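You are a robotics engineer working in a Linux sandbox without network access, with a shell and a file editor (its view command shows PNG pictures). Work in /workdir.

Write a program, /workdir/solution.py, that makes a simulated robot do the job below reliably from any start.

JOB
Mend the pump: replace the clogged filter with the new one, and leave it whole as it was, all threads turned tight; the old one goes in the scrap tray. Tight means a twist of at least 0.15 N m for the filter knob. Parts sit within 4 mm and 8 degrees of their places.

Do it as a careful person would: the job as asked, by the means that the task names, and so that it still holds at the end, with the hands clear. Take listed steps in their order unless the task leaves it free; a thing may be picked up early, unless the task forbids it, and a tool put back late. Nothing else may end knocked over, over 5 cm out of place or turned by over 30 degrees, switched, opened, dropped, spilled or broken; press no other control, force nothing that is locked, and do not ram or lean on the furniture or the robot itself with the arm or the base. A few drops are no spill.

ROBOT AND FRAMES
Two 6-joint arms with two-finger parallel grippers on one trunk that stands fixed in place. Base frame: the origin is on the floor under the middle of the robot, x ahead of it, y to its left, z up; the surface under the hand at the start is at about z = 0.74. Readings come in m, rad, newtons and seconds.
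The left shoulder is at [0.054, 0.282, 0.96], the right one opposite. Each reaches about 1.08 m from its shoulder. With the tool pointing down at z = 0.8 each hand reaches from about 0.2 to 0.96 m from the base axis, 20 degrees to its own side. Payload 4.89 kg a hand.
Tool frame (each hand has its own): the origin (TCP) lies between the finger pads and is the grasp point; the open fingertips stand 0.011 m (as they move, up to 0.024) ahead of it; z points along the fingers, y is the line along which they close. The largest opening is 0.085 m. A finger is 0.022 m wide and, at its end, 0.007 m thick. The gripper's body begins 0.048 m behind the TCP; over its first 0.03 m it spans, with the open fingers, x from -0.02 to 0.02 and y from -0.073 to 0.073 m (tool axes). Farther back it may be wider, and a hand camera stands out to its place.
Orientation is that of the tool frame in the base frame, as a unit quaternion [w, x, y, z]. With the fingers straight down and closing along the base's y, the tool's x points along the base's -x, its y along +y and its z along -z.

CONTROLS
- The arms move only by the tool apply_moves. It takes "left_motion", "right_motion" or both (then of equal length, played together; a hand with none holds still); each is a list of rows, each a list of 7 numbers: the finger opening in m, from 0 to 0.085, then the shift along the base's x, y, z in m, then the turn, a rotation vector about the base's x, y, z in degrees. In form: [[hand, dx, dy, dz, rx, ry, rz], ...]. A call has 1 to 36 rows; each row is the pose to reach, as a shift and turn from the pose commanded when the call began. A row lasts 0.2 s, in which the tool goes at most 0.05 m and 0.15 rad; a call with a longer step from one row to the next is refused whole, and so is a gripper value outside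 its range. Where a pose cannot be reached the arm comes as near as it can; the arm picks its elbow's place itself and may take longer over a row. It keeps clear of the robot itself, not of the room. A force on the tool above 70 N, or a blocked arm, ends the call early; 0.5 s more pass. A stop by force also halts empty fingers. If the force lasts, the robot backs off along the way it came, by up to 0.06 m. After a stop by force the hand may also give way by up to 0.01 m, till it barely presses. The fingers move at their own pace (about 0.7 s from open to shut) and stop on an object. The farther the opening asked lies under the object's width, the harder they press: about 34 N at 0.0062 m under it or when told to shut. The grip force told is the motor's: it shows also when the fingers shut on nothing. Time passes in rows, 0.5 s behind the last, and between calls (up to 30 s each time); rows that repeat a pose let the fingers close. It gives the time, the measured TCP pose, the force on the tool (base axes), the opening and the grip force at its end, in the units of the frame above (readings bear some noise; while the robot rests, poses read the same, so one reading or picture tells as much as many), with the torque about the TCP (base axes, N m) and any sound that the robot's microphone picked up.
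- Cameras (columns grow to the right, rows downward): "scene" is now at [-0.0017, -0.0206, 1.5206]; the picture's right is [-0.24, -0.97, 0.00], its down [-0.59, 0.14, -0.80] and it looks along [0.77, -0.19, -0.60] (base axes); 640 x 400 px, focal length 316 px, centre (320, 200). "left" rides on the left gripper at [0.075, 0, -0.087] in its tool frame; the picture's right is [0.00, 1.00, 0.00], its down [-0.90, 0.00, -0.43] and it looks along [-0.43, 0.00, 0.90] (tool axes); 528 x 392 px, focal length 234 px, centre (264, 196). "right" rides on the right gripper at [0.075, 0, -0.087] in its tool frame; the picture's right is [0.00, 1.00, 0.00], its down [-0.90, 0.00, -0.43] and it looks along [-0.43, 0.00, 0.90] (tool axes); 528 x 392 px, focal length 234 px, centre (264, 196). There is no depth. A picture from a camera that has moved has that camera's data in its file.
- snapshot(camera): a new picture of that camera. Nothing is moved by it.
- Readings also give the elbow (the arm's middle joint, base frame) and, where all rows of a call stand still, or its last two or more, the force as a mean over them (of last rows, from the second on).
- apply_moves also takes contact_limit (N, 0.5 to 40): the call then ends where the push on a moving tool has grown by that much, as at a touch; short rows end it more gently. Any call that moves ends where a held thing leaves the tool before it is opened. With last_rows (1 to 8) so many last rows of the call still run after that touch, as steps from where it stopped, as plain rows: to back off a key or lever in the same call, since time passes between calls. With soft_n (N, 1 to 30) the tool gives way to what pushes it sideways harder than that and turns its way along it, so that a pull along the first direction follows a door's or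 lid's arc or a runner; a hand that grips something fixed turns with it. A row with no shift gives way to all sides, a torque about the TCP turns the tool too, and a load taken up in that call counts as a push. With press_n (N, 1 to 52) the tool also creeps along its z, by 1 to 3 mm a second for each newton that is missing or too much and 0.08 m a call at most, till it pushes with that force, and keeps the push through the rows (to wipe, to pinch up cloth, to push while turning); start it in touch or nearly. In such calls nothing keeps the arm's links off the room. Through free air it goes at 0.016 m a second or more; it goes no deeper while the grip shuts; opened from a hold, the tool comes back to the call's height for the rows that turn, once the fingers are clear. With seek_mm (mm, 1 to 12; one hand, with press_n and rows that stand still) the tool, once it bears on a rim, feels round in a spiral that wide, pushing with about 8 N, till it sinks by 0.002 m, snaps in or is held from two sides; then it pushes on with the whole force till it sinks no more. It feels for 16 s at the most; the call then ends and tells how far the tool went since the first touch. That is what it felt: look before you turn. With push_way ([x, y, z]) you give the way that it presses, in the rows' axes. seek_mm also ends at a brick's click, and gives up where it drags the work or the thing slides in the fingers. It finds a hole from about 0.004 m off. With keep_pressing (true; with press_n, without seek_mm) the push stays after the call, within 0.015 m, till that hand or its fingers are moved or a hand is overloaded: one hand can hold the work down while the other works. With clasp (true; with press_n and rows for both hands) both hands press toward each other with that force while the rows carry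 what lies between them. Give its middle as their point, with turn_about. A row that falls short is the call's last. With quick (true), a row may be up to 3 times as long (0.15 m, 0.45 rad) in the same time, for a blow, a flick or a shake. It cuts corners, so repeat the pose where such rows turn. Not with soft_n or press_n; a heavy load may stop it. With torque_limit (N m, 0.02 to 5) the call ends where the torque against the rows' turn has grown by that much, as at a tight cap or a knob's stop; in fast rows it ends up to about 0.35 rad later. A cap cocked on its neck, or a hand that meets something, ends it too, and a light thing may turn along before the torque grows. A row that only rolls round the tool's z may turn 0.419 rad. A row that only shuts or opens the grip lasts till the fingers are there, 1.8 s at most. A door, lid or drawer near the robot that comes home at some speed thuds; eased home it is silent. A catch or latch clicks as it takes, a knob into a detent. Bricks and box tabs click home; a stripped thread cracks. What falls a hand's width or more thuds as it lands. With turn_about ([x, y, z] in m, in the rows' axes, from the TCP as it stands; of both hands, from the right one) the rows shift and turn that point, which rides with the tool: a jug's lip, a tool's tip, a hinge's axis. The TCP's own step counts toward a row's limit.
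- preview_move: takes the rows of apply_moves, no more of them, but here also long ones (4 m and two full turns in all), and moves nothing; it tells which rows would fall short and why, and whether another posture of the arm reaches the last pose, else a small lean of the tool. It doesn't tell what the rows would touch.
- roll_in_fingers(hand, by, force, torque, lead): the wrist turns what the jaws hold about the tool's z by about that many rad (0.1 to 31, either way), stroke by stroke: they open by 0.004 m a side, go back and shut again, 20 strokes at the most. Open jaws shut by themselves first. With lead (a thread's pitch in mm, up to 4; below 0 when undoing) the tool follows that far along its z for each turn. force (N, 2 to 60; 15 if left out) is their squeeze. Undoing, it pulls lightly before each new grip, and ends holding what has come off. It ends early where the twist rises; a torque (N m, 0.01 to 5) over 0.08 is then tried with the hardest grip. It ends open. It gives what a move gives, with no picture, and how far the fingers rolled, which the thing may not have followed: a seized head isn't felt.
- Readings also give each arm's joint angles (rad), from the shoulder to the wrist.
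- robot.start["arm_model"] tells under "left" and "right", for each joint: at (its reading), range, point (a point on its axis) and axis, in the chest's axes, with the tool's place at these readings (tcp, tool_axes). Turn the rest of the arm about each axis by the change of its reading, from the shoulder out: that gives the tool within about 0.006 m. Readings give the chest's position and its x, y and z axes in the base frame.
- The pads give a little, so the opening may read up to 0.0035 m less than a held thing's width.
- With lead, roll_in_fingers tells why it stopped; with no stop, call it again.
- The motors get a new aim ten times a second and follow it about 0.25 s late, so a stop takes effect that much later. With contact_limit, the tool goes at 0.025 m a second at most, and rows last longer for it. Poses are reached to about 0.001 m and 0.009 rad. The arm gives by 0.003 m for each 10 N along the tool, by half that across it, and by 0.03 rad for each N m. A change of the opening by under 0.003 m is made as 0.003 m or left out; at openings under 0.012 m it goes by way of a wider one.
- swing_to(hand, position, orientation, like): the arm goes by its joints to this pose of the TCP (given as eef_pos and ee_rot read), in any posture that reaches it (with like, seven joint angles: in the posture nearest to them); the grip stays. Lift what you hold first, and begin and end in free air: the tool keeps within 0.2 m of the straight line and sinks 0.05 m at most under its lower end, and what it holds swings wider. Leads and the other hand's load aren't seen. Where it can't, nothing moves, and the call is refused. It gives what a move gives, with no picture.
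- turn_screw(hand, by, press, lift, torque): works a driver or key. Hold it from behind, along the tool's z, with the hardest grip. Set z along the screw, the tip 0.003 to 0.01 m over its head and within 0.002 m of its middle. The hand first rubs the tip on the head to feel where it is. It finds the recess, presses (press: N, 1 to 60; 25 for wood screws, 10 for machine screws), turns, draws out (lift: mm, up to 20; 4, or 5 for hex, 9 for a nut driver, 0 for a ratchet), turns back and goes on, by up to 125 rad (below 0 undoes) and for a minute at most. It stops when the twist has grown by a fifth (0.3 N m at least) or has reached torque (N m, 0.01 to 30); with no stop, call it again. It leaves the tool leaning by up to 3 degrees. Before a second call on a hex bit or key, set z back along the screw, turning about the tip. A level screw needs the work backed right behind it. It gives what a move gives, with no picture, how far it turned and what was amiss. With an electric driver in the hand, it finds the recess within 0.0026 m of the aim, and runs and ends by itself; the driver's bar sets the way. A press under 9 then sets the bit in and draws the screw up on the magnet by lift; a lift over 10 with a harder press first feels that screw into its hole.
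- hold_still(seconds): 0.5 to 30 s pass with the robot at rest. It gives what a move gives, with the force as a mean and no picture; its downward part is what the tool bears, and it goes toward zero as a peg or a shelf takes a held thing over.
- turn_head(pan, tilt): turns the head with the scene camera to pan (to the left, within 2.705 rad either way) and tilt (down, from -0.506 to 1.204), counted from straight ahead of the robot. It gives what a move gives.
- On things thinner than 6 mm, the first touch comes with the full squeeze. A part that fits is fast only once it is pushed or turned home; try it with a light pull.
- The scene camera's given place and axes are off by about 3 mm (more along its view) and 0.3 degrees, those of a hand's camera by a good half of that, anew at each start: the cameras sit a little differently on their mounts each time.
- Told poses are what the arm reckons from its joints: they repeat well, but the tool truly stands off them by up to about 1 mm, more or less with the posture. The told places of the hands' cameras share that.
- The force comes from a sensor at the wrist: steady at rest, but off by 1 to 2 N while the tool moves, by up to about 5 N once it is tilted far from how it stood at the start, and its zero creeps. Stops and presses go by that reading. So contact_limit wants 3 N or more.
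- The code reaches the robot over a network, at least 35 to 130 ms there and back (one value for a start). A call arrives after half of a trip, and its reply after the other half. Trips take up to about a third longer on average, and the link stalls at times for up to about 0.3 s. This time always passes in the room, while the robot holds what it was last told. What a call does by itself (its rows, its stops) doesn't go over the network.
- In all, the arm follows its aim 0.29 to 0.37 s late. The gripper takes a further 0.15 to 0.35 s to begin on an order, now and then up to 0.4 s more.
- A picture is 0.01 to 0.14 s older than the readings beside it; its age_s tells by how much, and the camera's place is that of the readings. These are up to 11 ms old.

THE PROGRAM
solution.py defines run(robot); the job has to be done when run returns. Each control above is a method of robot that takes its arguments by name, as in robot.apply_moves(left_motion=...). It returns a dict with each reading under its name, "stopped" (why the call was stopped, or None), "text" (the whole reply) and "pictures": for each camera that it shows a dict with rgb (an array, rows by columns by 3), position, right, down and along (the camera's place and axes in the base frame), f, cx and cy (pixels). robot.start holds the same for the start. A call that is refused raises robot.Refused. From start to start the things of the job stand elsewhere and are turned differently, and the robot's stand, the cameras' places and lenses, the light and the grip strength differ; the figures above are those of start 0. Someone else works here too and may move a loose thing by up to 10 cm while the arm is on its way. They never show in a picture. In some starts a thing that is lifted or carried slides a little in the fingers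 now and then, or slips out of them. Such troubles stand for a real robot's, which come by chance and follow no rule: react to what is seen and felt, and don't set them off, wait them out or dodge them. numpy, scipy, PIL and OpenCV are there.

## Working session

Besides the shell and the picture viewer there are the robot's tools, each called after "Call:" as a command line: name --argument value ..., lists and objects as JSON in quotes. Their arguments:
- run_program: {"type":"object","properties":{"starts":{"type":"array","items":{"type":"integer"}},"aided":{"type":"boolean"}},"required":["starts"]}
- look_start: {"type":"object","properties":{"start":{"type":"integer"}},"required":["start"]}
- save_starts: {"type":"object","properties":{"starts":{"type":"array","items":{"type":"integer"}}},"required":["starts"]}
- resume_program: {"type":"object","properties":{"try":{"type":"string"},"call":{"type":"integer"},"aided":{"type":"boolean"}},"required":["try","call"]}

Start 0 reads:
t: 0.0
left_eef_pos: [0.5753, 0.2641, 1.0476]
left_ee_rot: [0.001, 0.001, 1.0, 0.0]
left_force: [0.1, 0.4, 0.2]
left_ft_torque: [-0.06, 0.02, 0.0]
left_gripper_width: 0.0852
left_grip_force: 0.1
left_joint angles: [0.042, 0.094, 0.0, 1.717, 1.813, 1.571, 0.04]
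left_elbow: [0.1, 0.411, 1.383]
right_eef_pos: [0.4847, -0.2815, 1.1287]
right_ee_rot: [0.0, 0.001, 1.0, 0.001]
right_force: [-0.1, 0.4, 0.2]
right_ft_torque: [-0.05, -0.01, 0.0]
right_gripper_width: 0.0852
right_grip_force: 0.1
right_joint angles: [0.01, -0.155, 0.0, 1.749, 1.593, 1.569, 0.01]
right_elbow: [-0.0061, -0.4139, 1.38]
chest position: [0.0, 0.0001, 0.9601]
chest axes: [[1.0, -0.0002, 0.0], [0.0002, 1.0, 0.0], [0.0, 0.0, 1.0]]
head pan, tilt: [-0.241, 0.648]
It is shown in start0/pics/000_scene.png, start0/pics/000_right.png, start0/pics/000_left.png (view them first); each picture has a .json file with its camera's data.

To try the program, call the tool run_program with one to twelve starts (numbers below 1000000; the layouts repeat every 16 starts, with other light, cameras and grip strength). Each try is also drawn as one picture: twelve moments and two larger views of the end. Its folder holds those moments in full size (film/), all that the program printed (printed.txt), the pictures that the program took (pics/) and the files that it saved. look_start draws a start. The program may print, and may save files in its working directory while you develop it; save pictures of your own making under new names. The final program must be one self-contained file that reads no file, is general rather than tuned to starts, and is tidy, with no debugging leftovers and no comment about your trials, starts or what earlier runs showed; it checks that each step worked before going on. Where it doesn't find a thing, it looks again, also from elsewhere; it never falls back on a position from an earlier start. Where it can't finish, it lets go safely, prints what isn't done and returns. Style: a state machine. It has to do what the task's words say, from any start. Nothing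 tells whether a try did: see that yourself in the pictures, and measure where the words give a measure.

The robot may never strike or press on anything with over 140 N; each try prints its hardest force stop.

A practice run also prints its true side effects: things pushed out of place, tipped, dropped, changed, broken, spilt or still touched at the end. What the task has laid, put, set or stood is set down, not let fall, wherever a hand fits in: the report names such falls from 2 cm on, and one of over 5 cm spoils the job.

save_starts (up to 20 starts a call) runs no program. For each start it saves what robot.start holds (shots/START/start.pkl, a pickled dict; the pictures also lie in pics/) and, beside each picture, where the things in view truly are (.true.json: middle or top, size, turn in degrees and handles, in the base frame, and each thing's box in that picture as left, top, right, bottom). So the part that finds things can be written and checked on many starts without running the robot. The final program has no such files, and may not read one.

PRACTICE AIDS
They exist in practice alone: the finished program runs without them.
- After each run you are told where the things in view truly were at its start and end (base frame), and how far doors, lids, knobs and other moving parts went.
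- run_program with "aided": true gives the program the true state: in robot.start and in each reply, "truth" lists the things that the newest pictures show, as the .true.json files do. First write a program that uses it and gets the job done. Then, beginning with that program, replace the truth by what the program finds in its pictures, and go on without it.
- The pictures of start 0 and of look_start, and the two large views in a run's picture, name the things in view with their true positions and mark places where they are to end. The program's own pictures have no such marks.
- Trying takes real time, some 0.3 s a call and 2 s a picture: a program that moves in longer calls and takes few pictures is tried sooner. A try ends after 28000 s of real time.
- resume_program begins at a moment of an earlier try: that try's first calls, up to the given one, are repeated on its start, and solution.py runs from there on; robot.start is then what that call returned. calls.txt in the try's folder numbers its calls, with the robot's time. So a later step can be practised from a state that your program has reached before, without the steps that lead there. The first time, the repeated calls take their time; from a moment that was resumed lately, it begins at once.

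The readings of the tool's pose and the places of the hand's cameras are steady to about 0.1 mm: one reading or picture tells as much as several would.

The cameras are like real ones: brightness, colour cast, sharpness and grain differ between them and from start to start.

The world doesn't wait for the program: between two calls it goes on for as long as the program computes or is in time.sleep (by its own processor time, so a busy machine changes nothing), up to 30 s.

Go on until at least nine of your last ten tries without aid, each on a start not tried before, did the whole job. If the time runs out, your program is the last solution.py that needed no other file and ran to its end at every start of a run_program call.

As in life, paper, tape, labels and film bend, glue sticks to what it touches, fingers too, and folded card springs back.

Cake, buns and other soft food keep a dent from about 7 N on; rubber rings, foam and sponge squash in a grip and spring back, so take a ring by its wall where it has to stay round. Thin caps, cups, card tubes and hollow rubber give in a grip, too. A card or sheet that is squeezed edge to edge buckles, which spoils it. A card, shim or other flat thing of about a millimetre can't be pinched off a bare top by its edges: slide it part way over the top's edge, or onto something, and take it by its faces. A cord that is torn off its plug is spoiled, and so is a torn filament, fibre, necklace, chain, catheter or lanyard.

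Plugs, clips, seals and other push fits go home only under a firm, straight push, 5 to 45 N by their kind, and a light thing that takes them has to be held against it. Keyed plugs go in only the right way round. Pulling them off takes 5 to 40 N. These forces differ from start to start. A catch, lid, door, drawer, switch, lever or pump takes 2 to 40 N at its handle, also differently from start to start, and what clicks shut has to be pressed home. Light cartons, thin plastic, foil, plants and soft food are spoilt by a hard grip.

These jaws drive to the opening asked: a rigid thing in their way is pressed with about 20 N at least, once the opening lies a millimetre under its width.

```bash
cd /workdir; ls -laR . | head -50; cat start0/pics/*.json; nproc; free -g; python3 -c "import numpy, scipy, cv2, PIL; print(numpy.__version__, scipy.__version__, cv2.__version__)"; python3 --version
```

```text
.:
total 16
drwxr-xr-x  4 agent agent 4096 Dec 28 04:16 .
drwxr-xr-x 22 root  root  4096 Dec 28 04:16 ..
drwxr-xr-x  2 agent agent 4096 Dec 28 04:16 pics
drwxr-xr-x  3 agent agent 4096 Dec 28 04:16 start0

./pics:
total 8
drwxr-xr-x 2 agent agent 4096 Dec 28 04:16 .
drwxr-xr-x 4 agent agent 4096 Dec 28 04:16 ..

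./start0:
total 12
drwxr-xr-x 3 agent agent 4096 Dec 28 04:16 .
drwxr-xr-x 4 agent agent 4096 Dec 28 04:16 ..
drwxr-xr-x 2 agent agent 4096 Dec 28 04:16 pics

./start0/pics:
total 900
drwxr-xr-x 2 agent agent   4096 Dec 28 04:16 .
drwxr-xr-x 3 agent agent   4096 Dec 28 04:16 ..
-rw-r--r-- 1 agent agent    194 Jan  1  1970 000_left.json
-rw-r--r-- 1 agent agent 289072 Jan  1  1970 000_left.png
-rw-r--r-- 1 agent agent    196 Jan  1  1970 000_right.json
-rw-r--r-- 1 agent agent 248322 Jan  1  1970 000_right.png
-rw-r--r-- 1 agent agent    201 Jan  1  1970 000_scene.json
-rw-r--r-- 1 agent agent 360441 Jan  1  1970 000_scene.png
{"position": [0.5, 0.2642, 1.1346], "right": [0.0029, 1.0, -0.0007], "down": [0.9022, -0.0023, 0.4313], "along": [0.4313, -0.0019, -0.9022], "f": 233.5, "cx": 264.0, "cy": 196.0, "age_s": 0.017}{"position": [0.4096, -0.2813, 1.2161], "right": [0.0014, 1.0, 0.0012], "down": [0.9031, -0.0017, 0.4293], "along": [0.4293, 0.0004, -0.9031], "f": 233.5, "cx": 264.0, "cy": 196.0, "age_s": 0.036}{"position": [-0.0017, -0.0206, 1.5206], "right": [-0.2384, -0.9712, 0.0], "down": [-0.5863, 0.1439, -0.7972], "along": [0.7742, -0.1901, -0.6037], "f": 316.5, "cx": 320.0, "cy": 200.0, "age_s": 0.027}2
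               total        used        free      shared  buff/cache   available
Mem:               3           0           3           0           0           3
Swap:              0           0           0
2.3.5 1.16.1 4.12.0
Python 3.13.15
```

View /workdir/start0/pics/000_scene.png

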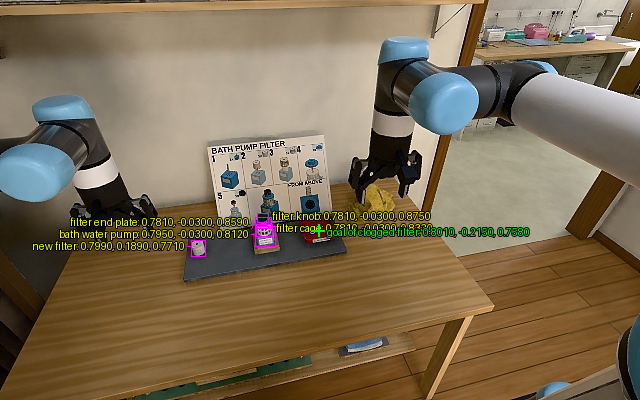

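View /workdir/start0/pics/000_right.png

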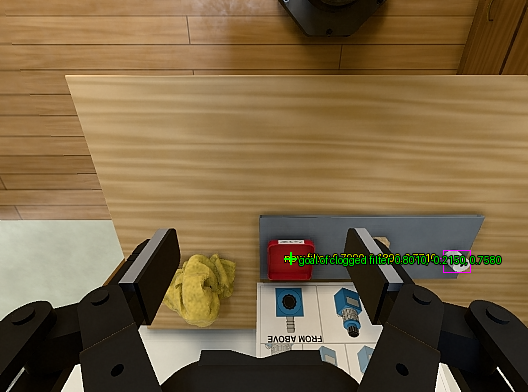

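View /workdir/start0/pics/000_left.png

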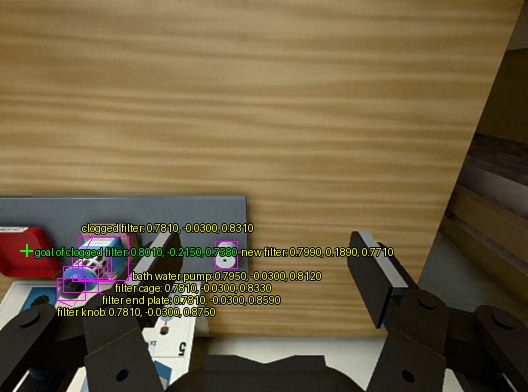

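Call:
save_starts --starts '[0,1,2,3,4,5,6,7,8,9,10,11,12,13,14,15]'

```text
shots/0: start.pkl, pics/000_scene.true.json, pics/000_right.true.json, pics/000_left.true.json
shots/1: start.pkl, pics/000_scene.true.json, pics/000_right.true.json, pics/000_left.true.json
shots/2: start.pkl, pics/000_scene.true.json, pics/000_right.true.json, pics/000_left.true.json
shots/3: start.pkl, pics/000_scene.true.json, pics/000_right.true.json, pics/000_left.true.json
shots/4: start.pkl, pics/000_scene.true.json, pics/000_right.true.json, pics/000_left.true.json
shots/5: start.pkl, pics/000_scene.true.json, pics/000_right.true.json, pics/000_left.true.json
shots/6: start.pkl, pics/000_scene.true.json, pics/000_right.true.json, pics/000_left.true.json
shots/7: start.pkl, pics/000_scene.true.json, pics/000_right.true.json, pics/000_left.true.json
shots/8: start.pkl, pics/000_scene.true.json, pics/000_right.true.json, pics/000_left.true.json
shots/9: start.pkl, pics/000_scene.true.json, pics/000_right.true.json, pics/000_left.true.json
shots/10: start.pkl, pics/000_scene.true.json, pics/000_right.true.json, pics/000_left.true.json
shots/11: start.pkl, pics/000_scene.true.json, pics/000_right.true.json, pics/000_left.true.json
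shots/12: start.pkl, pics/000_scene.true.json, pics/000_right.true.json, pics/000_left.true.json
shots/13: start.pkl, pics/000_scene.true.json, pics/000_right.true.json, pics/000_left.true.json
shots/14: start.pkl, pics/000_scene.true.json, pics/000_right.true.json, pics/000_left.true.json
shots/15: start.pkl, pics/000_scene.true.json, pics/000_right.true.json, pics/000_left.true.json
```

```bash
cd /workdir; ls -la shots/0 shots/0/pics; cat shots/0/pics/000_scene.true.json; echo; python3 -c "
import pickle
d=pickle.load(open('shots/0/start.pkl','rb'))
for k,v in d.items():
    if k=='pictures':
        for c,p in v.items(): print(c,{a:(b if a!='rgb' else b.shape) for a,b in p.items()})
    else: print(k,repr(v))
"
```

```text
shots/0:
total 1980
drwxr-xr-x  3 agent agent    4096 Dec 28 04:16 .
drwxr-xr-x 18 agent agent    4096 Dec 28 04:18 ..
drwxr-xr-x  2 agent agent    4096 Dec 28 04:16 pics
-rw-r--r--  1 agent agent 2014584 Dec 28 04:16 start.pkl

shots/0/pics:
total 944
drwxr-xr-x 2 agent agent   4096 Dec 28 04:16 .
drwxr-xr-x 3 agent agent   4096 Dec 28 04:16 ..
-rw-r--r-- 1 agent agent    194 Jan  1  1970 000_left.json
-rw-r--r-- 1 agent agent 299293 Jan  1  1970 000_left.png
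-rw-r--r-- 1 agent agent   1157 Jan  1  1970 000_left.true.json
-rw-r--r-- 1 agent agent    196 Jan  1  1970 000_right.json
-rw-r--r-- 1 agent agent 261631 Jan  1  1970 000_right.png
-rw-r--r-- 1 agent agent   1019 Jan  1  1970 000_right.true.json
-rw-r--r-- 1 agent agent    201 Jan  1  1970 000_scene.json
-rw-r--r-- 1 agent agent 367134 Jan  1  1970 000_scene.png
-rw-r--r-- 1 agent agent   1135 Jan  1  1970 000_scene.true.json
{"time_s": 0.0, "things": [{"name": "new filter", "centre": [0.799, 0.189, 0.771], "size": [0.038, 0.038, 0.034], "yaw": 55.0, "tilt": 0, "foot_top_z": [0.754, 0.788], "box": [191, 240, 205, 256]}, {"name": "filter cage", "centre": [0.781, -0.03, 0.833], "size": [0.047, 0.047, 0.038], "yaw": -90.0, "tilt": 0, "foot_top_z": [0.814, 0.852], "box": [256, 224, 272, 236]}, {"name": "filter end plate", "centre": [0.781, -0.03, 0.859], "size": [0.05, 0.05, 0.014], "yaw": -90.0, "tilt": 0, "foot_top_z": [0.852, 0.866], "box": [255, 217, 271, 228]}, {"name": "filter knob", "centre": [0.781, -0.03, 0.875], "size": [0.03, 0.03, 0.018], "yaw": -90.0, "tilt": 0, "foot_top_z": [0.866, 0.884], "box": [257, 213, 268, 222]}, {"name": "clogged filter", "centre": [0.781, -0.03, 0.831], "size": [0.038, 0.038, 0.034], "yaw": -90.0, "tilt": 0, "foot_top_z": [0.814, 0.848]}, {"name": "pump scrap", "top": [0.801, -0.215, 0.758], "size": [0.104, 0.104], "yaw": -90.0}, {"name": "bath water pump", "centre": [0.795, -0.03, 0.812], "size": [0.056, 0.084, 0.117], "yaw": -90.0, "tilt": 0, "foot_top_z": [0.754, 0.871], "box": [255, 226, 275, 246]}]}
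stopped None
text 't: 0.0\nleft_eef_pos: [0.5753, 0.2641, 1.0476]\nleft_ee_rot: [0.001, 0.001, 1.0, 0.0]\nleft_force: [0.1, 0.4, 0.2]\nleft_ft_torque: [-0.06, 0.02, 0.0]\nleft_gripper_width: 0.0852\nleft_grip_force: 0.1\nleft_joint angles: [0.042, 0.094, 0.0, 1.717, 1.813, 1.571, 0.04]\nleft_elbow: [0.1, 0.411, 1.383]\nright_eef_pos: [0.4847, -0.2815, 1.1287]\nright_ee_rot: [0.0, 0.001, 1.0, 0.001]\nright_force: [-0.1, 0.4, 0.2]\nright_ft_torque: [-0.05, -0.01, 0.0]\nright_gripper_width: 0.0852\nright_grip_force: 0.1\nright_joint angles: [0.01, -0.155, 0.0, 1.749, 1.593, 1.569, 0.01]\nright_elbow: [-0.0061, -0.4139, 1.38]\nchest position: [0.0, 0.0001, 0.9601]\nchest axes: [[1.0, -0.0002, 0.0], [0.0002, 1.0, 0.0], [0.0, 0.0, 1.0]]\nhead pan, tilt: [-0.241, 0.648]'
t 0.0
left_eef_pos [0.5753, 0.2641, 1.0476]
left_ee_rot [0.001, 0.001, 1.0, 0.0]
left_force [0.1, 0.4, 0.2]
left_ft_torque [-0.06, 0.02, 0.0]
left_gripper_width 0.0852
left_grip_force 0.1
left_joint angles [0.042, 0.094, 0.0, 1.717, 1.813, 1.571, 0.04]
left_elbow [0.1, 0.411, 1.383]
right_eef_pos [0.4847, -0.2815, 1.1287]
right_ee_rot [0.0, 0.001, 1.0, 0.001]
right_force [-0.1, 0.4, 0.2]
right_ft_torque [-0.05, -0.01, 0.0]
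right_gripper_width 0.0852
right_grip_force 0.1
right_joint angles [0.01, -0.155, 0.0, 1.749, 1.593, 1.569, 0.01]
right_elbow [-0.0061, -0.4139, 1.38]
chest position [0.0, 0.0001, 0.9601]
chest axes [[1.0, -0.0002, 0.0], [0.0002, 1.0, 0.0], [0.0, 0.0, 1.0]]
head pan, tilt [-0.241, 0.648]
scene {'position': array([-0.0017, -0.0206,  1.5206]), 'right': array([-0.2384, -0.9712,  0.    ]), 'down': array([-0.5863,  0.1439, -0.7972]), 'along': array([ 0.7742, -0.1901, -0.6037]), 'f': 316.5, 'cx': 320.0, 'cy': 200.0, 'age_s': 0.027, 'rgb': (400, 640, 3)}
right {'position': array([ 0.4096, -0.2813,  1.2161]), 'right': array([0.0014, 1.    , 0.0012]), 'down': array([ 0.9031, -0.0017,  0.4293]), 'along': array([ 4.293e-01,  4.000e-04, -9.031e-01]), 'f': 233.5, 'cx': 264.0, 'cy': 196.0, 'age_s': 0.036, 'rgb': (392, 528, 3)}
left {'position': array([0.5   , 0.2642, 1.1346]), 'right': array([ 2.9e-03,  1.0e+00, -7.0e-04]), 'down': array([ 0.9022, -0.0023,  0.4313]), 'along': array([ 0.4313, -0.0019, -0.9022]), 'f': 233.5, 'cx': 264.0, 'cy': 196.0, 'age_s': 0.017, 'rgb': (392, 528, 3)}
arm_model {'left': {'at': [0.04189, 0.09442, 0.00017, 1.71705, 1.81322, 1.57062, 0.03962], 'range': [[-2.96706, 2.96706], [-1.65806, 1.95477], [0.0, 0.0], [0.03491, 2.86234], [-1.15192, 4.76475], [-2.96706, 2.96706], [-3.05433, 3.05433]], 'point': [[0.06, 0.42, 0.0], [0.0542, 0.2821, 0.0], [0.0542, 0.2821, 0.0], [0.0998, 0.4113, 0.4231], [0.4801, 0.3954, 0.3296], [0.4748, 0.2685, 0.3296], [0.5749, 0.2643, 0.2298]], 'axis': [[0.0, 0.0, -1.0], [0.0419, 0.9991, 0.0], [0.0, 0.0, 0.0], [0.0419, 0.9991, 0.0], [-0.0419, -0.9991, 0.0], [0.9991, -0.0419, 0.0016], [-0.0016, 0.0002, 1.0]], 'slides': [False, False, False, False, False, False, False], 'tcp': [0.5751, 0.2642, 0.0877], 'tool_axes': [[-1.0, 0.0024, -0.0016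], [0.0024, 1.0, -0.0002], [0.0016, -0.0002, -1.0]]}, 'right': {'at': [0.01047, -0.15499, 0.0, 1.74899, 1.59349, 1.5694, 0.01134], 'range': [[-2.96706, 2.96706], [-1.65806, 1.95477], [0.0, 0.0], [0.03491, 2.86234], [-1.15192, 4.76475], [-2.96706, 2.96706], [-3.05433, 3.05433]], 'point': [[0.06, -0.42, 0.0], [0.0586, -0.282, 0.0], [0.0586, -0.282, 0.0], [-0.0057, -0.4137, 0.4199], [0.3862, -0.4096, 0.4108], [0.3849, -0.2826, 0.4108], [0.4848, -0.2814, 0.3108]], 'axis': [[0.0, 0.0, 1.0], [-0.0105, 0.9999, 0.0], [0.0, 0.0, 0.0], [-0.0105, 0.9999, 0.0], [0.0105, -0.9999, 0.0], [-0.9999, -0.0105, 0.0005], [-0.0005, 0.0014, -1.0]], 'slides': [False, False, False, False, False, False, False], 'tcp': [0.4847, -0.2812, 0.1687], 'tool_axes': [[-1.0, 0.0008, 0.0005], [0.0008, 1.0, 0.0014], [-0.0005, 0.0014, -1.0]]}}
```

```bash
cd /workdir; cat > summ.py <<'E'
import pickle, json
for s in range(16):
    d=pickle.load(open(f'shots/{s}/start.pkl','rb'))
    th={}
    for c in ['scene','left','right']:
        for t in json.load(open(f'shots/{s}/pics/000_{c}.true.json'))['things']:
            th[t['name']]=t
    print(s,d['left_eef_pos'],d['right_eef_pos'],d['head pan, tilt'],d['chest position'],d['pictures']['scene']['f'],d['pictures']['left']['f'])
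    for n,t in th.items(): print('    ',n,t.get('centre',t.get('top')),t['size'],t['yaw'],t.get('foot_top_z'))
E
python3 summ.py
python3 -c "
from PIL import Image
W=Image.new('RGB',(640*3,400*3))
for s in range(9):
    W.paste(Image.open(f'shots/{s}/pics/000_scene.png'),((s%3)*640,(s//3)*400))
W.save('m1.png')
W=Image.new('RGB',(640*3,400*3))
for s in range(7):
    W.paste(Image.open(f'shots/{s+9}/pics/000_scene.png'),((s%3)*640,(s//3)*400))
W.save('m2.png')
"
```

```text
0 [0.5753, 0.2641, 1.0476] [0.4847, -0.2815, 1.1287] [-0.241, 0.648] [0.0, 0.0001, 0.9601] 316.5 233.5
     new filter [0.799, 0.189, 0.771] [0.038, 0.038, 0.034] 55.0 [0.754, 0.788]
     filter cage [0.781, -0.03, 0.833] [0.047, 0.047, 0.038] -90.0 [0.814, 0.852]
     filter end plate [0.781, -0.03, 0.859] [0.05, 0.05, 0.014] -90.0 [0.852, 0.866]
     filter knob [0.781, -0.03, 0.875] [0.03, 0.03, 0.018] -90.0 [0.866, 0.884]
     clogged filter [0.781, -0.03, 0.831] [0.038, 0.038, 0.034] -90.0 [0.814, 0.848]
     pump scrap [0.801, -0.215, 0.758] [0.104, 0.104] -90.0 None
     bath water pump [0.795, -0.03, 0.812] [0.056, 0.084, 0.117] -90.0 [0.754, 0.871]
1 [0.5398, 0.1503, 1.0541] [0.6259, -0.3613, 1.0651] [-0.056, 0.73] [0.0002, 0.0001, 0.96] 255.7 233.5
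     new filter [0.816, 0.189, 0.771] [0.038, 0.038, 0.034] -90.0 [0.754, 0.788]
     filter cage [0.781, -0.03, 0.833] [0.047, 0.047, 0.038] -90.0 [0.814, 0.852]
     filter end plate [0.781, -0.03, 0.859] [0.05, 0.05, 0.014] -90.0 [0.852, 0.866]
     filter knob [0.781, -0.03, 0.875] [0.03, 0.03, 0.018] -90.0 [0.866, 0.884]
     clogged filter [0.781, -0.03, 0.831] [0.038, 0.038, 0.034] -90.0 [0.814, 0.848]
     pump scrap [0.801, -0.215, 0.758] [0.104, 0.104] -90.0 None
     scrap tray [0.801, -0.215, 0.765] [0.11, 0.11, 0.022] -90.0 [0.754, 0.776]
     bath water pump [0.795, -0.03, 0.812] [0.056, 0.084, 0.117] -90.0 [0.754, 0.871]Traceback (most recent call last):
  File "/workdir/summ.py", line 9, in <module>
    for n,t in th.items(): print('    ',n,t.get('centre',t.get('top')),t['size'],t['yaw'],t.get('foot_top_z'))
                                                                       ~^^^^^^^^
KeyError: 'size'
```

View /workdir/m1.png

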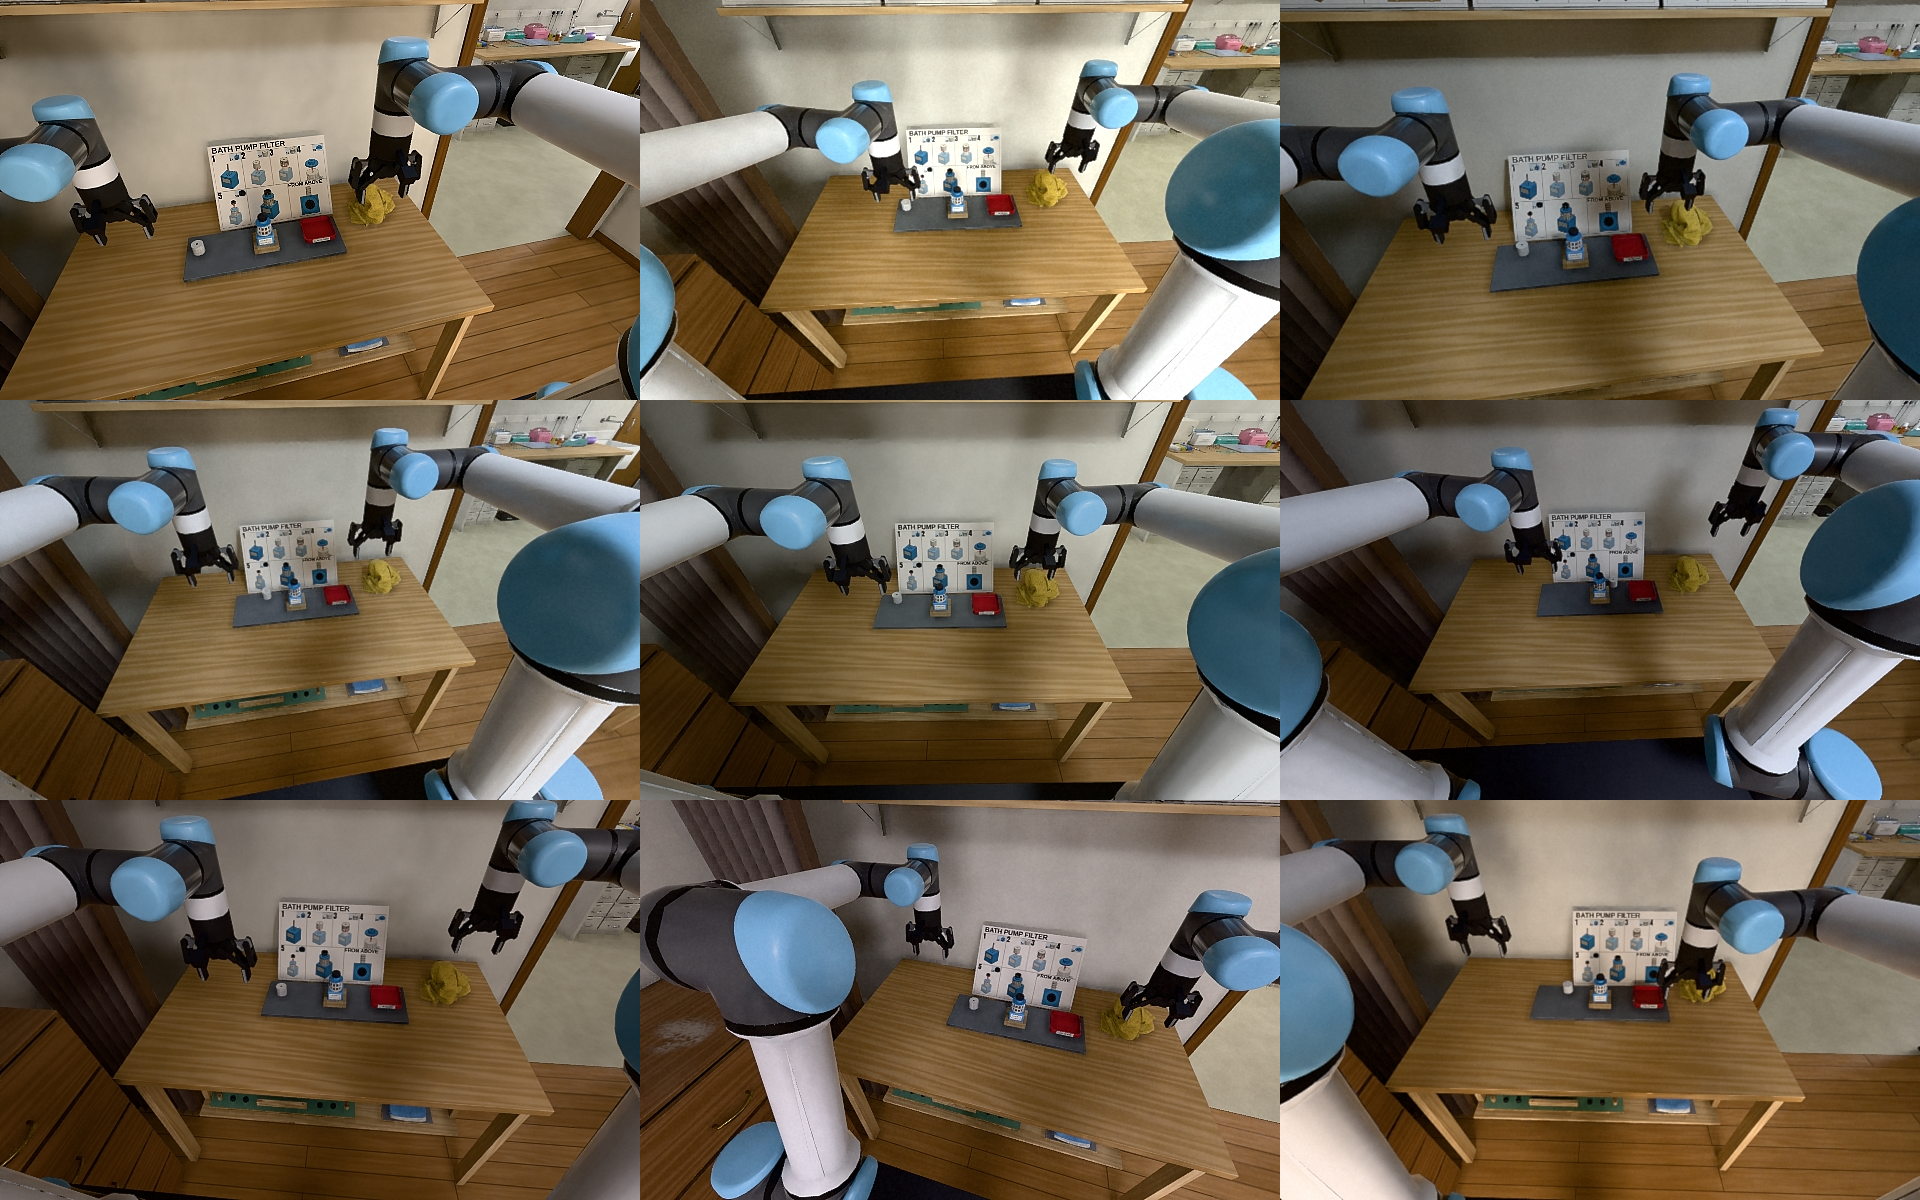

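View /workdir/m2.png

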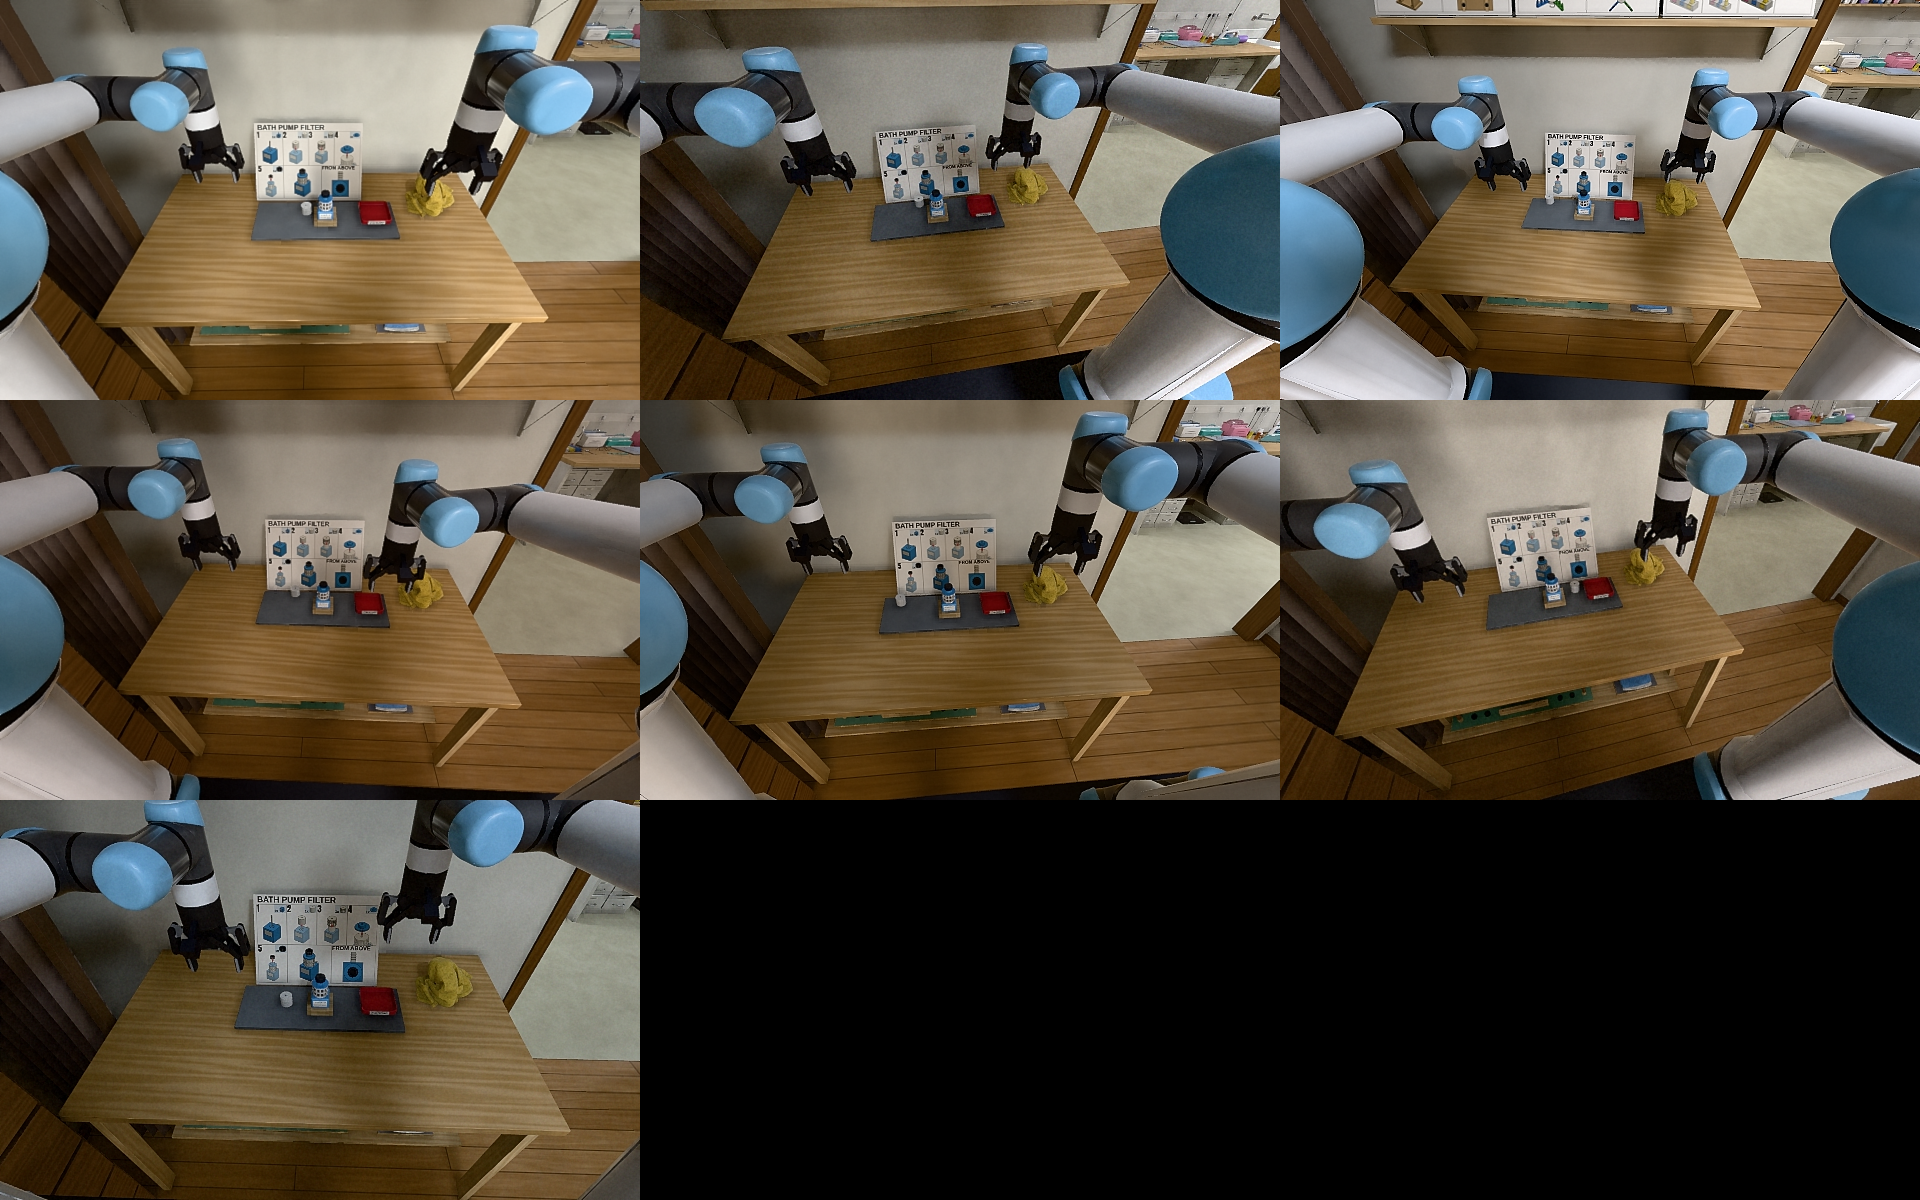

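```bash
cd /workdir; cat > summ.py <<'E'
import pickle, json
for s in range(16):
    d=pickle.load(open(f'shots/{s}/start.pkl','rb'))
    th={}
    for c in ['scene','left','right']:
        for t in json.load(open(f'shots/{s}/pics/000_{c}.true.json'))['things']:
            th[t['name']]=t
    print(s,d['left_eef_pos'],d['right_eef_pos'],d['head pan, tilt'],d['chest position'],d['pictures']['scene']['f'],d['pictures']['left']['f'],d['pictures']['scene']['position'])
    for n,t in th.items():
        if n in ('new filter','bath water pump','pump scrap') or 'size' not in t or n not in ('filter cage','filter end plate','filter knob','clogged filter','scrap tray'): print('    ',n,t.get('centre',t.get('top')),t.get('yaw'), t if 'size' not in t else '')
        elif n=='filter knob': print('    ',n,t.get('centre'),t.get('yaw'))
E
python3 summ.py
```

```text
0 [0.5753, 0.2641, 1.0476] [0.4847, -0.2815, 1.1287] [-0.241, 0.648] [0.0, 0.0001, 0.9601] 316.5 233.5 [-0.0017 -0.0206  1.5206]
     new filter [0.799, 0.189, 0.771] 55.0 
     filter knob [0.781, -0.03, 0.875] -90.0
     pump scrap [0.801, -0.215, 0.758] -90.0 
     bath water pump [0.795, -0.03, 0.812] -90.0 
1 [0.5398, 0.1503, 1.0541] [0.6259, -0.3613, 1.0651] [-0.056, 0.73] [0.0002, 0.0001, 0.96] 255.7 233.5 [-0.0024 -0.0047  1.5136]
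     new filter [0.816, 0.189, 0.771] -90.0 
     filter knob [0.781, -0.03, 0.875] -90.0
     pump scrap [0.801, -0.215, 0.758] -90.0 
     bath water pump [0.795, -0.03, 0.812] -90.0 
     small yellow t-shirt [0.899, -0.451, 0.772] None {'name': 'small yellow t-shirt', 'centre': [0.899, -0.451, 0.772], 'corners': [[0.998, -0.495, 0.742], [0.828, -0.352, 0.744], [0.798, -0.4, 0.744], [0.946, -0.569, 0.748]], 'top_z': 0.851, 'own_corners': [[0.82, -0.456, 0.741], [0.892, -0.447, 0.741], [0.948, -0.549, 0.741], [0.844, -0.374, 0.741]], 'lies_open': 0.2, 'neck': [0.983, -0.473, 0.745], 'box': [181, 220, 270, 310]}
     slate service board [0.781, -0.03, 0.759] -90.0 
2 [0.5227, 0.2044, 1.0724] [0.5678, -0.2533, 1.0692] [-0.134, 0.628] [-0.0, -0.0003, 0.96] 317.6 233.5 [ 7.0000e-04 -1.1700e-02  1.5223e+00]
     new filter [0.784, 0.14, 0.771] -61.0 
     filter knob [0.731, -0.03, 0.875] -90.0
     pump scrap [0.751, -0.215, 0.758] -90.0 
     bath water pump [0.745, -0.03, 0.812] -90.0 
     slate service board [0.731, -0.03, 0.759] -90.0 
3 [0.5663, 0.1869, 1.1058] [0.6121, -0.2549, 1.1199] [-0.152, 0.721] [-0.0001, -0.0, 0.9598] 258.7 233.5 [-0.0028 -0.0127  1.5144]
     new filter [0.896, 0.093, 0.771] 16.0 
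     filter knob [0.831, -0.03, 0.875] -90.0
     pump scrap [0.851, -0.215, 0.758] -90.0 
4 [0.5094, 0.2338, 1.0873] [0.6025, -0.2176, 1.0571] [-0.003, 0.737] [0.0, -0.0, 0.96] 264.5 233.5 [-2.5000e-03 -3.0000e-04  1.5131e+00]
     new filter [0.837, 0.256, 0.771] -136.0 
     filter knob [0.781, 0.07, 0.875] -90.0
     pump scrap [0.801, -0.115, 0.758] -90.0 
     small yellow t-shirt [0.899, -0.351, 0.772] None {'name': 'small yellow t-shirt', 'centre': [0.899, -0.351, 0.772], 'corners': [[0.998, -0.395, 0.742], [0.828, -0.252, 0.744], [0.798, -0.3, 0.744], [0.946, -0.469, 0.748]], 'top_z': 0.851, 'own_corners': [[0.82, -0.356, 0.741], [0.892, -0.347, 0.741], [0.948, -0.449, 0.741], [0.844, -0.274, 0.741]], 'lies_open': 0.2, 'neck': [0.983, -0.373, 0.745], 'box': [172, 232, 249, 322]}
     bath water pump [0.795, 0.07, 0.812] -90.0 
5 [0.5391, 0.1526, 1.0686] [0.6394, -0.4236, 1.112] [-0.042, 0.813] [0.0001, -0.0001, 0.96] 242.6 233.5 [-0.006  -0.0033  1.5068]
     new filter [0.805, -0.094, 0.771] 103.0 
     filter knob [0.731, -0.03, 0.875] -90.0
     pump scrap [0.751, -0.215, 0.758] -90.0 
     bath water pump [0.745, -0.03, 0.812] -90.0 
     small yellow t-shirt [0.849, -0.451, 0.772] None {'name': 'small yellow t-shirt', 'centre': [0.849, -0.451, 0.772], 'corners': [[0.948, -0.495, 0.742], [0.778, -0.351, 0.744], [0.748, -0.4, 0.744], [0.896, -0.568, 0.748]], 'top_z': 0.851, 'own_corners': [[0.77, -0.455, 0.741], [0.842, -0.447, 0.741], [0.898, -0.549, 0.741], [0.794, -0.374, 0.741]], 'lies_open': 0.2, 'neck': [0.933, -0.473, 0.745], 'box': [202, 182, 297, 269]}
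     slate service board [0.731, -0.03, 0.759] -90.0 
6 [0.4991, 0.2552, 1.1069] [0.6429, -0.3137, 1.1146] [0.084, 0.74] [-0.0, 0.0001, 0.96] 303.1 233.5 [-0.0029  0.007   1.5128]
     new filter [0.853, 0.223, 0.771] 165.0 
     filter knob [0.831, 0.02, 0.875] -90.0
     pump scrap [0.851, -0.165, 0.758] -90.0 
7 [0.6689, 0.3126, 1.0747] [0.5634, -0.2868, 1.0525] [0.281, 0.71] [0.0001, -0.0, 0.9599] 269.6 233.5 [-0.0048  0.0234  1.5152]
     new filter [0.811, 0.199, 0.771] -117.0 
     filter knob [0.781, 0.02, 0.875] -90.0
     pump scrap [0.801, -0.165, 0.758] -90.0 
     bath water pump [0.795, 0.02, 0.812] -90.0 
8 [0.6269, 0.3132, 1.107] [0.5265, -0.1924, 1.0597] [0.033, 0.73] [-0.0002, -0.0, 0.96] 286.8 233.5 [-0.0023  0.0027  1.5136]
     new filter [0.894, 0.153, 0.771] -143.0 
     filter knob [0.831, 0.02, 0.875] -90.0
     pump scrap [0.851, -0.165, 0.758] -90.0 
9 [0.6074, 0.2526, 1.0701] [0.4821, -0.2855, 1.1273] [-0.014, 0.705] [-0.0001, 0.0, 0.96] 292.5 233.5 [-1.3000e-03 -1.1000e-03  1.5158e+00]
     new filter [0.819, 0.04, 0.771] 85.0 
     filter knob [0.781, -0.03, 0.875] -90.0
     pump scrap [0.801, -0.215, 0.758] -90.0 
     bath water pump [0.795, -0.03, 0.812] -90.0 
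10 [0.5107, 0.2324, 1.1106] [0.5708, -0.245, 1.0917] [-0.141, 0.747] [-0.0, -0.0001, 0.96] 255.2 233.5 [-0.0038 -0.0117  1.5122]
     new filter [0.805, 0.042, 0.771] -112.0 
     filter knob [0.731, -0.03, 0.875] -90.0
     pump scrap [0.751, -0.215, 0.758] -90.0 
     bath water pump [0.745, -0.03, 0.812] -90.0 
     slate service board [0.731, -0.03, 0.759] -90.0 
11 [0.5577, 0.3125, 1.0692] [0.6135, -0.2099, 1.0781] [0.052, 0.714] [-0.0, -0.0001, 0.9601] 245.7 233.5 [-0.0017  0.0044  1.5149]
     new filter [0.852, 0.291, 0.771] -99.0 
     filter knob [0.781, 0.12, 0.875] -90.0
     pump scrap [0.801, -0.065, 0.758] -90.0 
     bath water pump [0.795, 0.12, 0.812] -90.0 
     small yellow t-shirt [0.899, -0.301, 0.772] None {'name': 'small yellow t-shirt', 'centre': [0.899, -0.301, 0.772], 'corners': [[0.998, -0.345, 0.742], [0.828, -0.202, 0.744], [0.798, -0.25, 0.744], [0.946, -0.419, 0.748]], 'top_z': 0.851, 'own_corners': [[0.82, -0.306, 0.741], [0.892, -0.297, 0.741], [0.948, -0.399, 0.741], [0.844, -0.224, 0.741]], 'lies_open': 0.2, 'neck': [0.983, -0.323, 0.745], 'box': [180, 221, 268, 308]}
     slate service board [0.781, 0.12, 0.759] -90.0 
12 [0.5827, 0.3097, 1.0888] [0.5373, -0.1589, 1.0664] [0.038, 0.74] [-0.0, -0.0001, 0.9601] 263.8 233.5 [-0.0027  0.0031  1.5128]
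     new filter [0.858, 0.143, 0.771] -100.0 
     filter knob [0.781, 0.02, 0.875] -90.0
     pump scrap [0.801, -0.165, 0.758] -90.0 
     bath water pump [0.795, 0.02, 0.812] -90.0 
     slate service board [0.781, 0.02, 0.759] -90.0 
13 [0.6323, 0.2988, 1.0752] [0.4904, -0.271, 1.1441] [-0.082, 0.73] [0.0001, -0.0, 0.9599] 276.7 233.5 [-0.0025 -0.0068  1.5137]
     new filter [0.838, 0.16, 0.771] -4.0 
     filter knob [0.781, -0.03, 0.875] -90.0
     pump scrap [0.801, -0.215, 0.758] -90.0 
14 [0.5761, 0.2428, 1.0615] [0.5263, -0.3053, 1.1267] [-0.234, 0.744] [0.0001, -0.0001, 0.96] 275.1 233.5 [-0.0051 -0.0192  1.5125]
     new filter [0.874, -0.121, 0.771] 125.0 
     filter knob [0.831, -0.03, 0.875] -90.0
     pump scrap [0.851, -0.215, 0.758] -90.0 
15 [0.512, 0.2267, 1.0892] [0.5767, -0.1716, 1.1231] [0.023, 0.778] [0.0, 0.0001, 0.96] 326.0 233.5 [-0.0045  0.0019  1.5096]
     new filter [0.743, 0.13, 0.771] 152.0 
     filter knob [0.731, 0.02, 0.875] -90.0
     pump scrap [0.751, -0.165, 0.758] -90.0 
     bath water pump [0.745, 0.02, 0.812] -90.0 
     slate service board [0.731, 0.02, 0.759] -90.0 
```

```bash
cd /workdir; mkdir -p dev; cat > dev/base.py <<'E'
import numpy as np
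from scipy.spatial.transform import Rotation as Rot
from PIL import Image
import pickle

DOWN = np.array([[-1.,0,0],[0,1,0],[0,0,-1]])
def rz(deg): return Rot.from_euler('z',deg,degrees=True).as_matrix()
def ry(deg): return Rot.from_euler('y',deg,degrees=True).as_matrix()
def rx(deg): return Rot.from_euler('x',deg,degrees=True).as_matrix()
def q2m(q): return Rot.from_quat([q[1],q[2],q[3],q[0]]).as_matrix()

class Arm:
    def __init__(s, robot, side):
        s.robot=robot; s.side=side; s.take(robot.start); s.sync(); s.w=min(0.085,s.r[side+'_gripper_width'])
    def take(s,r):
        s.r=r; return r
    @property
    def pos(s): return np.array(s.r[s.side+'_eef_pos'])
    @property
    def rot(s): return q2m(s.r[s.side+'_ee_rot'])
    @property
    def force(s): return np.array(s.r[s.side+'_force'])
    @property
    def width(s): return s.r[s.side+'_gripper_width']
    def sync(s): s.p=s.pos; s.R=s.rot
    def show(s,tag=''):
        r=s.r; k=s.side
        print(tag,'t',r['t'],k,r[k+'_eef_pos'],np.round(Rot.from_matrix(s.rot@DOWN.T).as_rotvec(degrees=True),2),'F',r[k+'_force'],'T',r[k+'_ft_torque'],'w',r[k+'_gripper_width'],'g',r[k+'_grip_force'],'stop',r['stopped'], 'J', r[k+'_joint angles'])
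    def rows(s,rows,**kw):
        r=s.take(s.robot.apply_moves(**{s.side+'_motion':[[float(x) for x in row] for row in rows]},**kw)); return r
    def go(s,p=None,R=None,w=None,step=0.04,astep=7.5,hold=0,**kw):
        p=s.p if p is None else np.array(p,float); R=s.R if R is None else R
        if w is not None: s.w=w
        d=p-s.p; rv=Rot.from_matrix(R@s.R.T).as_rotvec(degrees=True)
        n=int(max(1,np.ceil(np.linalg.norm(d)/step),np.ceil(np.linalg.norm(rv)/astep)))
        if n+hold>36:
            s.go(s.p+d/2,Rot.from_rotvec(rv/2,degrees=True).as_matrix()@s.R,step=step,astep=astep,**kw)
            if s.r['stopped']: return s.r
            return s.go(p,R,step=step,astep=astep,hold=hold,**kw)
        rows=[[s.w,*(d*i/n),*(rv*i/n)] for i in range(1,n+1)]
        rows+= [rows[-1]]*hold
        r=s.rows(rows,**kw)
        if r['stopped']: s.sync()
        else: s.p=p; s.R=R
        return r
    def grip(s,w,**kw):
        s.w=w
        return s.rows([[w,0,0,0,0,0,0]],**kw)
    def snap(s,name=None,cam=None):
        cam=cam or s.side
        r=s.robot.snapshot(camera=cam)
        pic=r['pictures'][cam]
        if name:
            pickle.dump(dict(pic=pic,truth=r.get('truth'),read={k:v for k,v in r.items() if k not in('pictures','truth')}),open(name+'.pkl','wb'))
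            Image.fromarray(pic['rgb']).save(name+'.png')
        return pic
    def cam_to(s,c,R,**kw):
        return s.go(np.array(c)-R@np.array([0.075,0,-0.087]),R,**kw)
def truth(r):
    t=r['truth']
    if isinstance(t,dict): t=t.get('things',t)
    return {x['name']:x for x in t}
E
cat > dev/e1.py <<'E'
def run(robot):
    print(type(robot.start['truth']), robot.start['truth'])
    A=Arm(robot,'left')
    P=np.array([0.781,-0.03,0.85])
    A.go([0.70,-0.03,1.0],DOWN); A.show(); print(A.r['text']); print(A.r.keys())
    A.snap('a0')
    # sheet
    R=ry(-40)@DOWN
    A.go([0.76,-0.03,0.95],R); A.show(); A.snap('a1')
    A.go([0.80,0.06,0.95],R); A.show(); A.snap('a2')
    A.go([0.80,-0.12,0.95],R); A.show(); A.snap('a3')
    A.go([0.781,-0.03,0.95],DOWN); A.show(); A.snap('a4')
    A.go([0.781,-0.03,0.91],DOWN); A.show(); A.snap('a5')
    A.go([0.74,-0.03,0.92],ry(-35)@DOWN); A.show();
    A.go([0.72,-0.03,0.83],ry(-45)@DOWN); A.show(); A.snap('a6')
    A.go([0.70,-0.03,0.92],ry(-35)@DOWN); A.show();
    A.go([0.799,0.189,0.92],DOWN); A.show(); A.snap('a7')
    A.go([0.799,0.189,0.82],DOWN); A.show(); A.snap('a8')
    A.go([0.799,0.189,0.95],DOWN); A.show();
E
cat dev/base.py dev/e1.py > solution.py
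```

```text
(no output)
```

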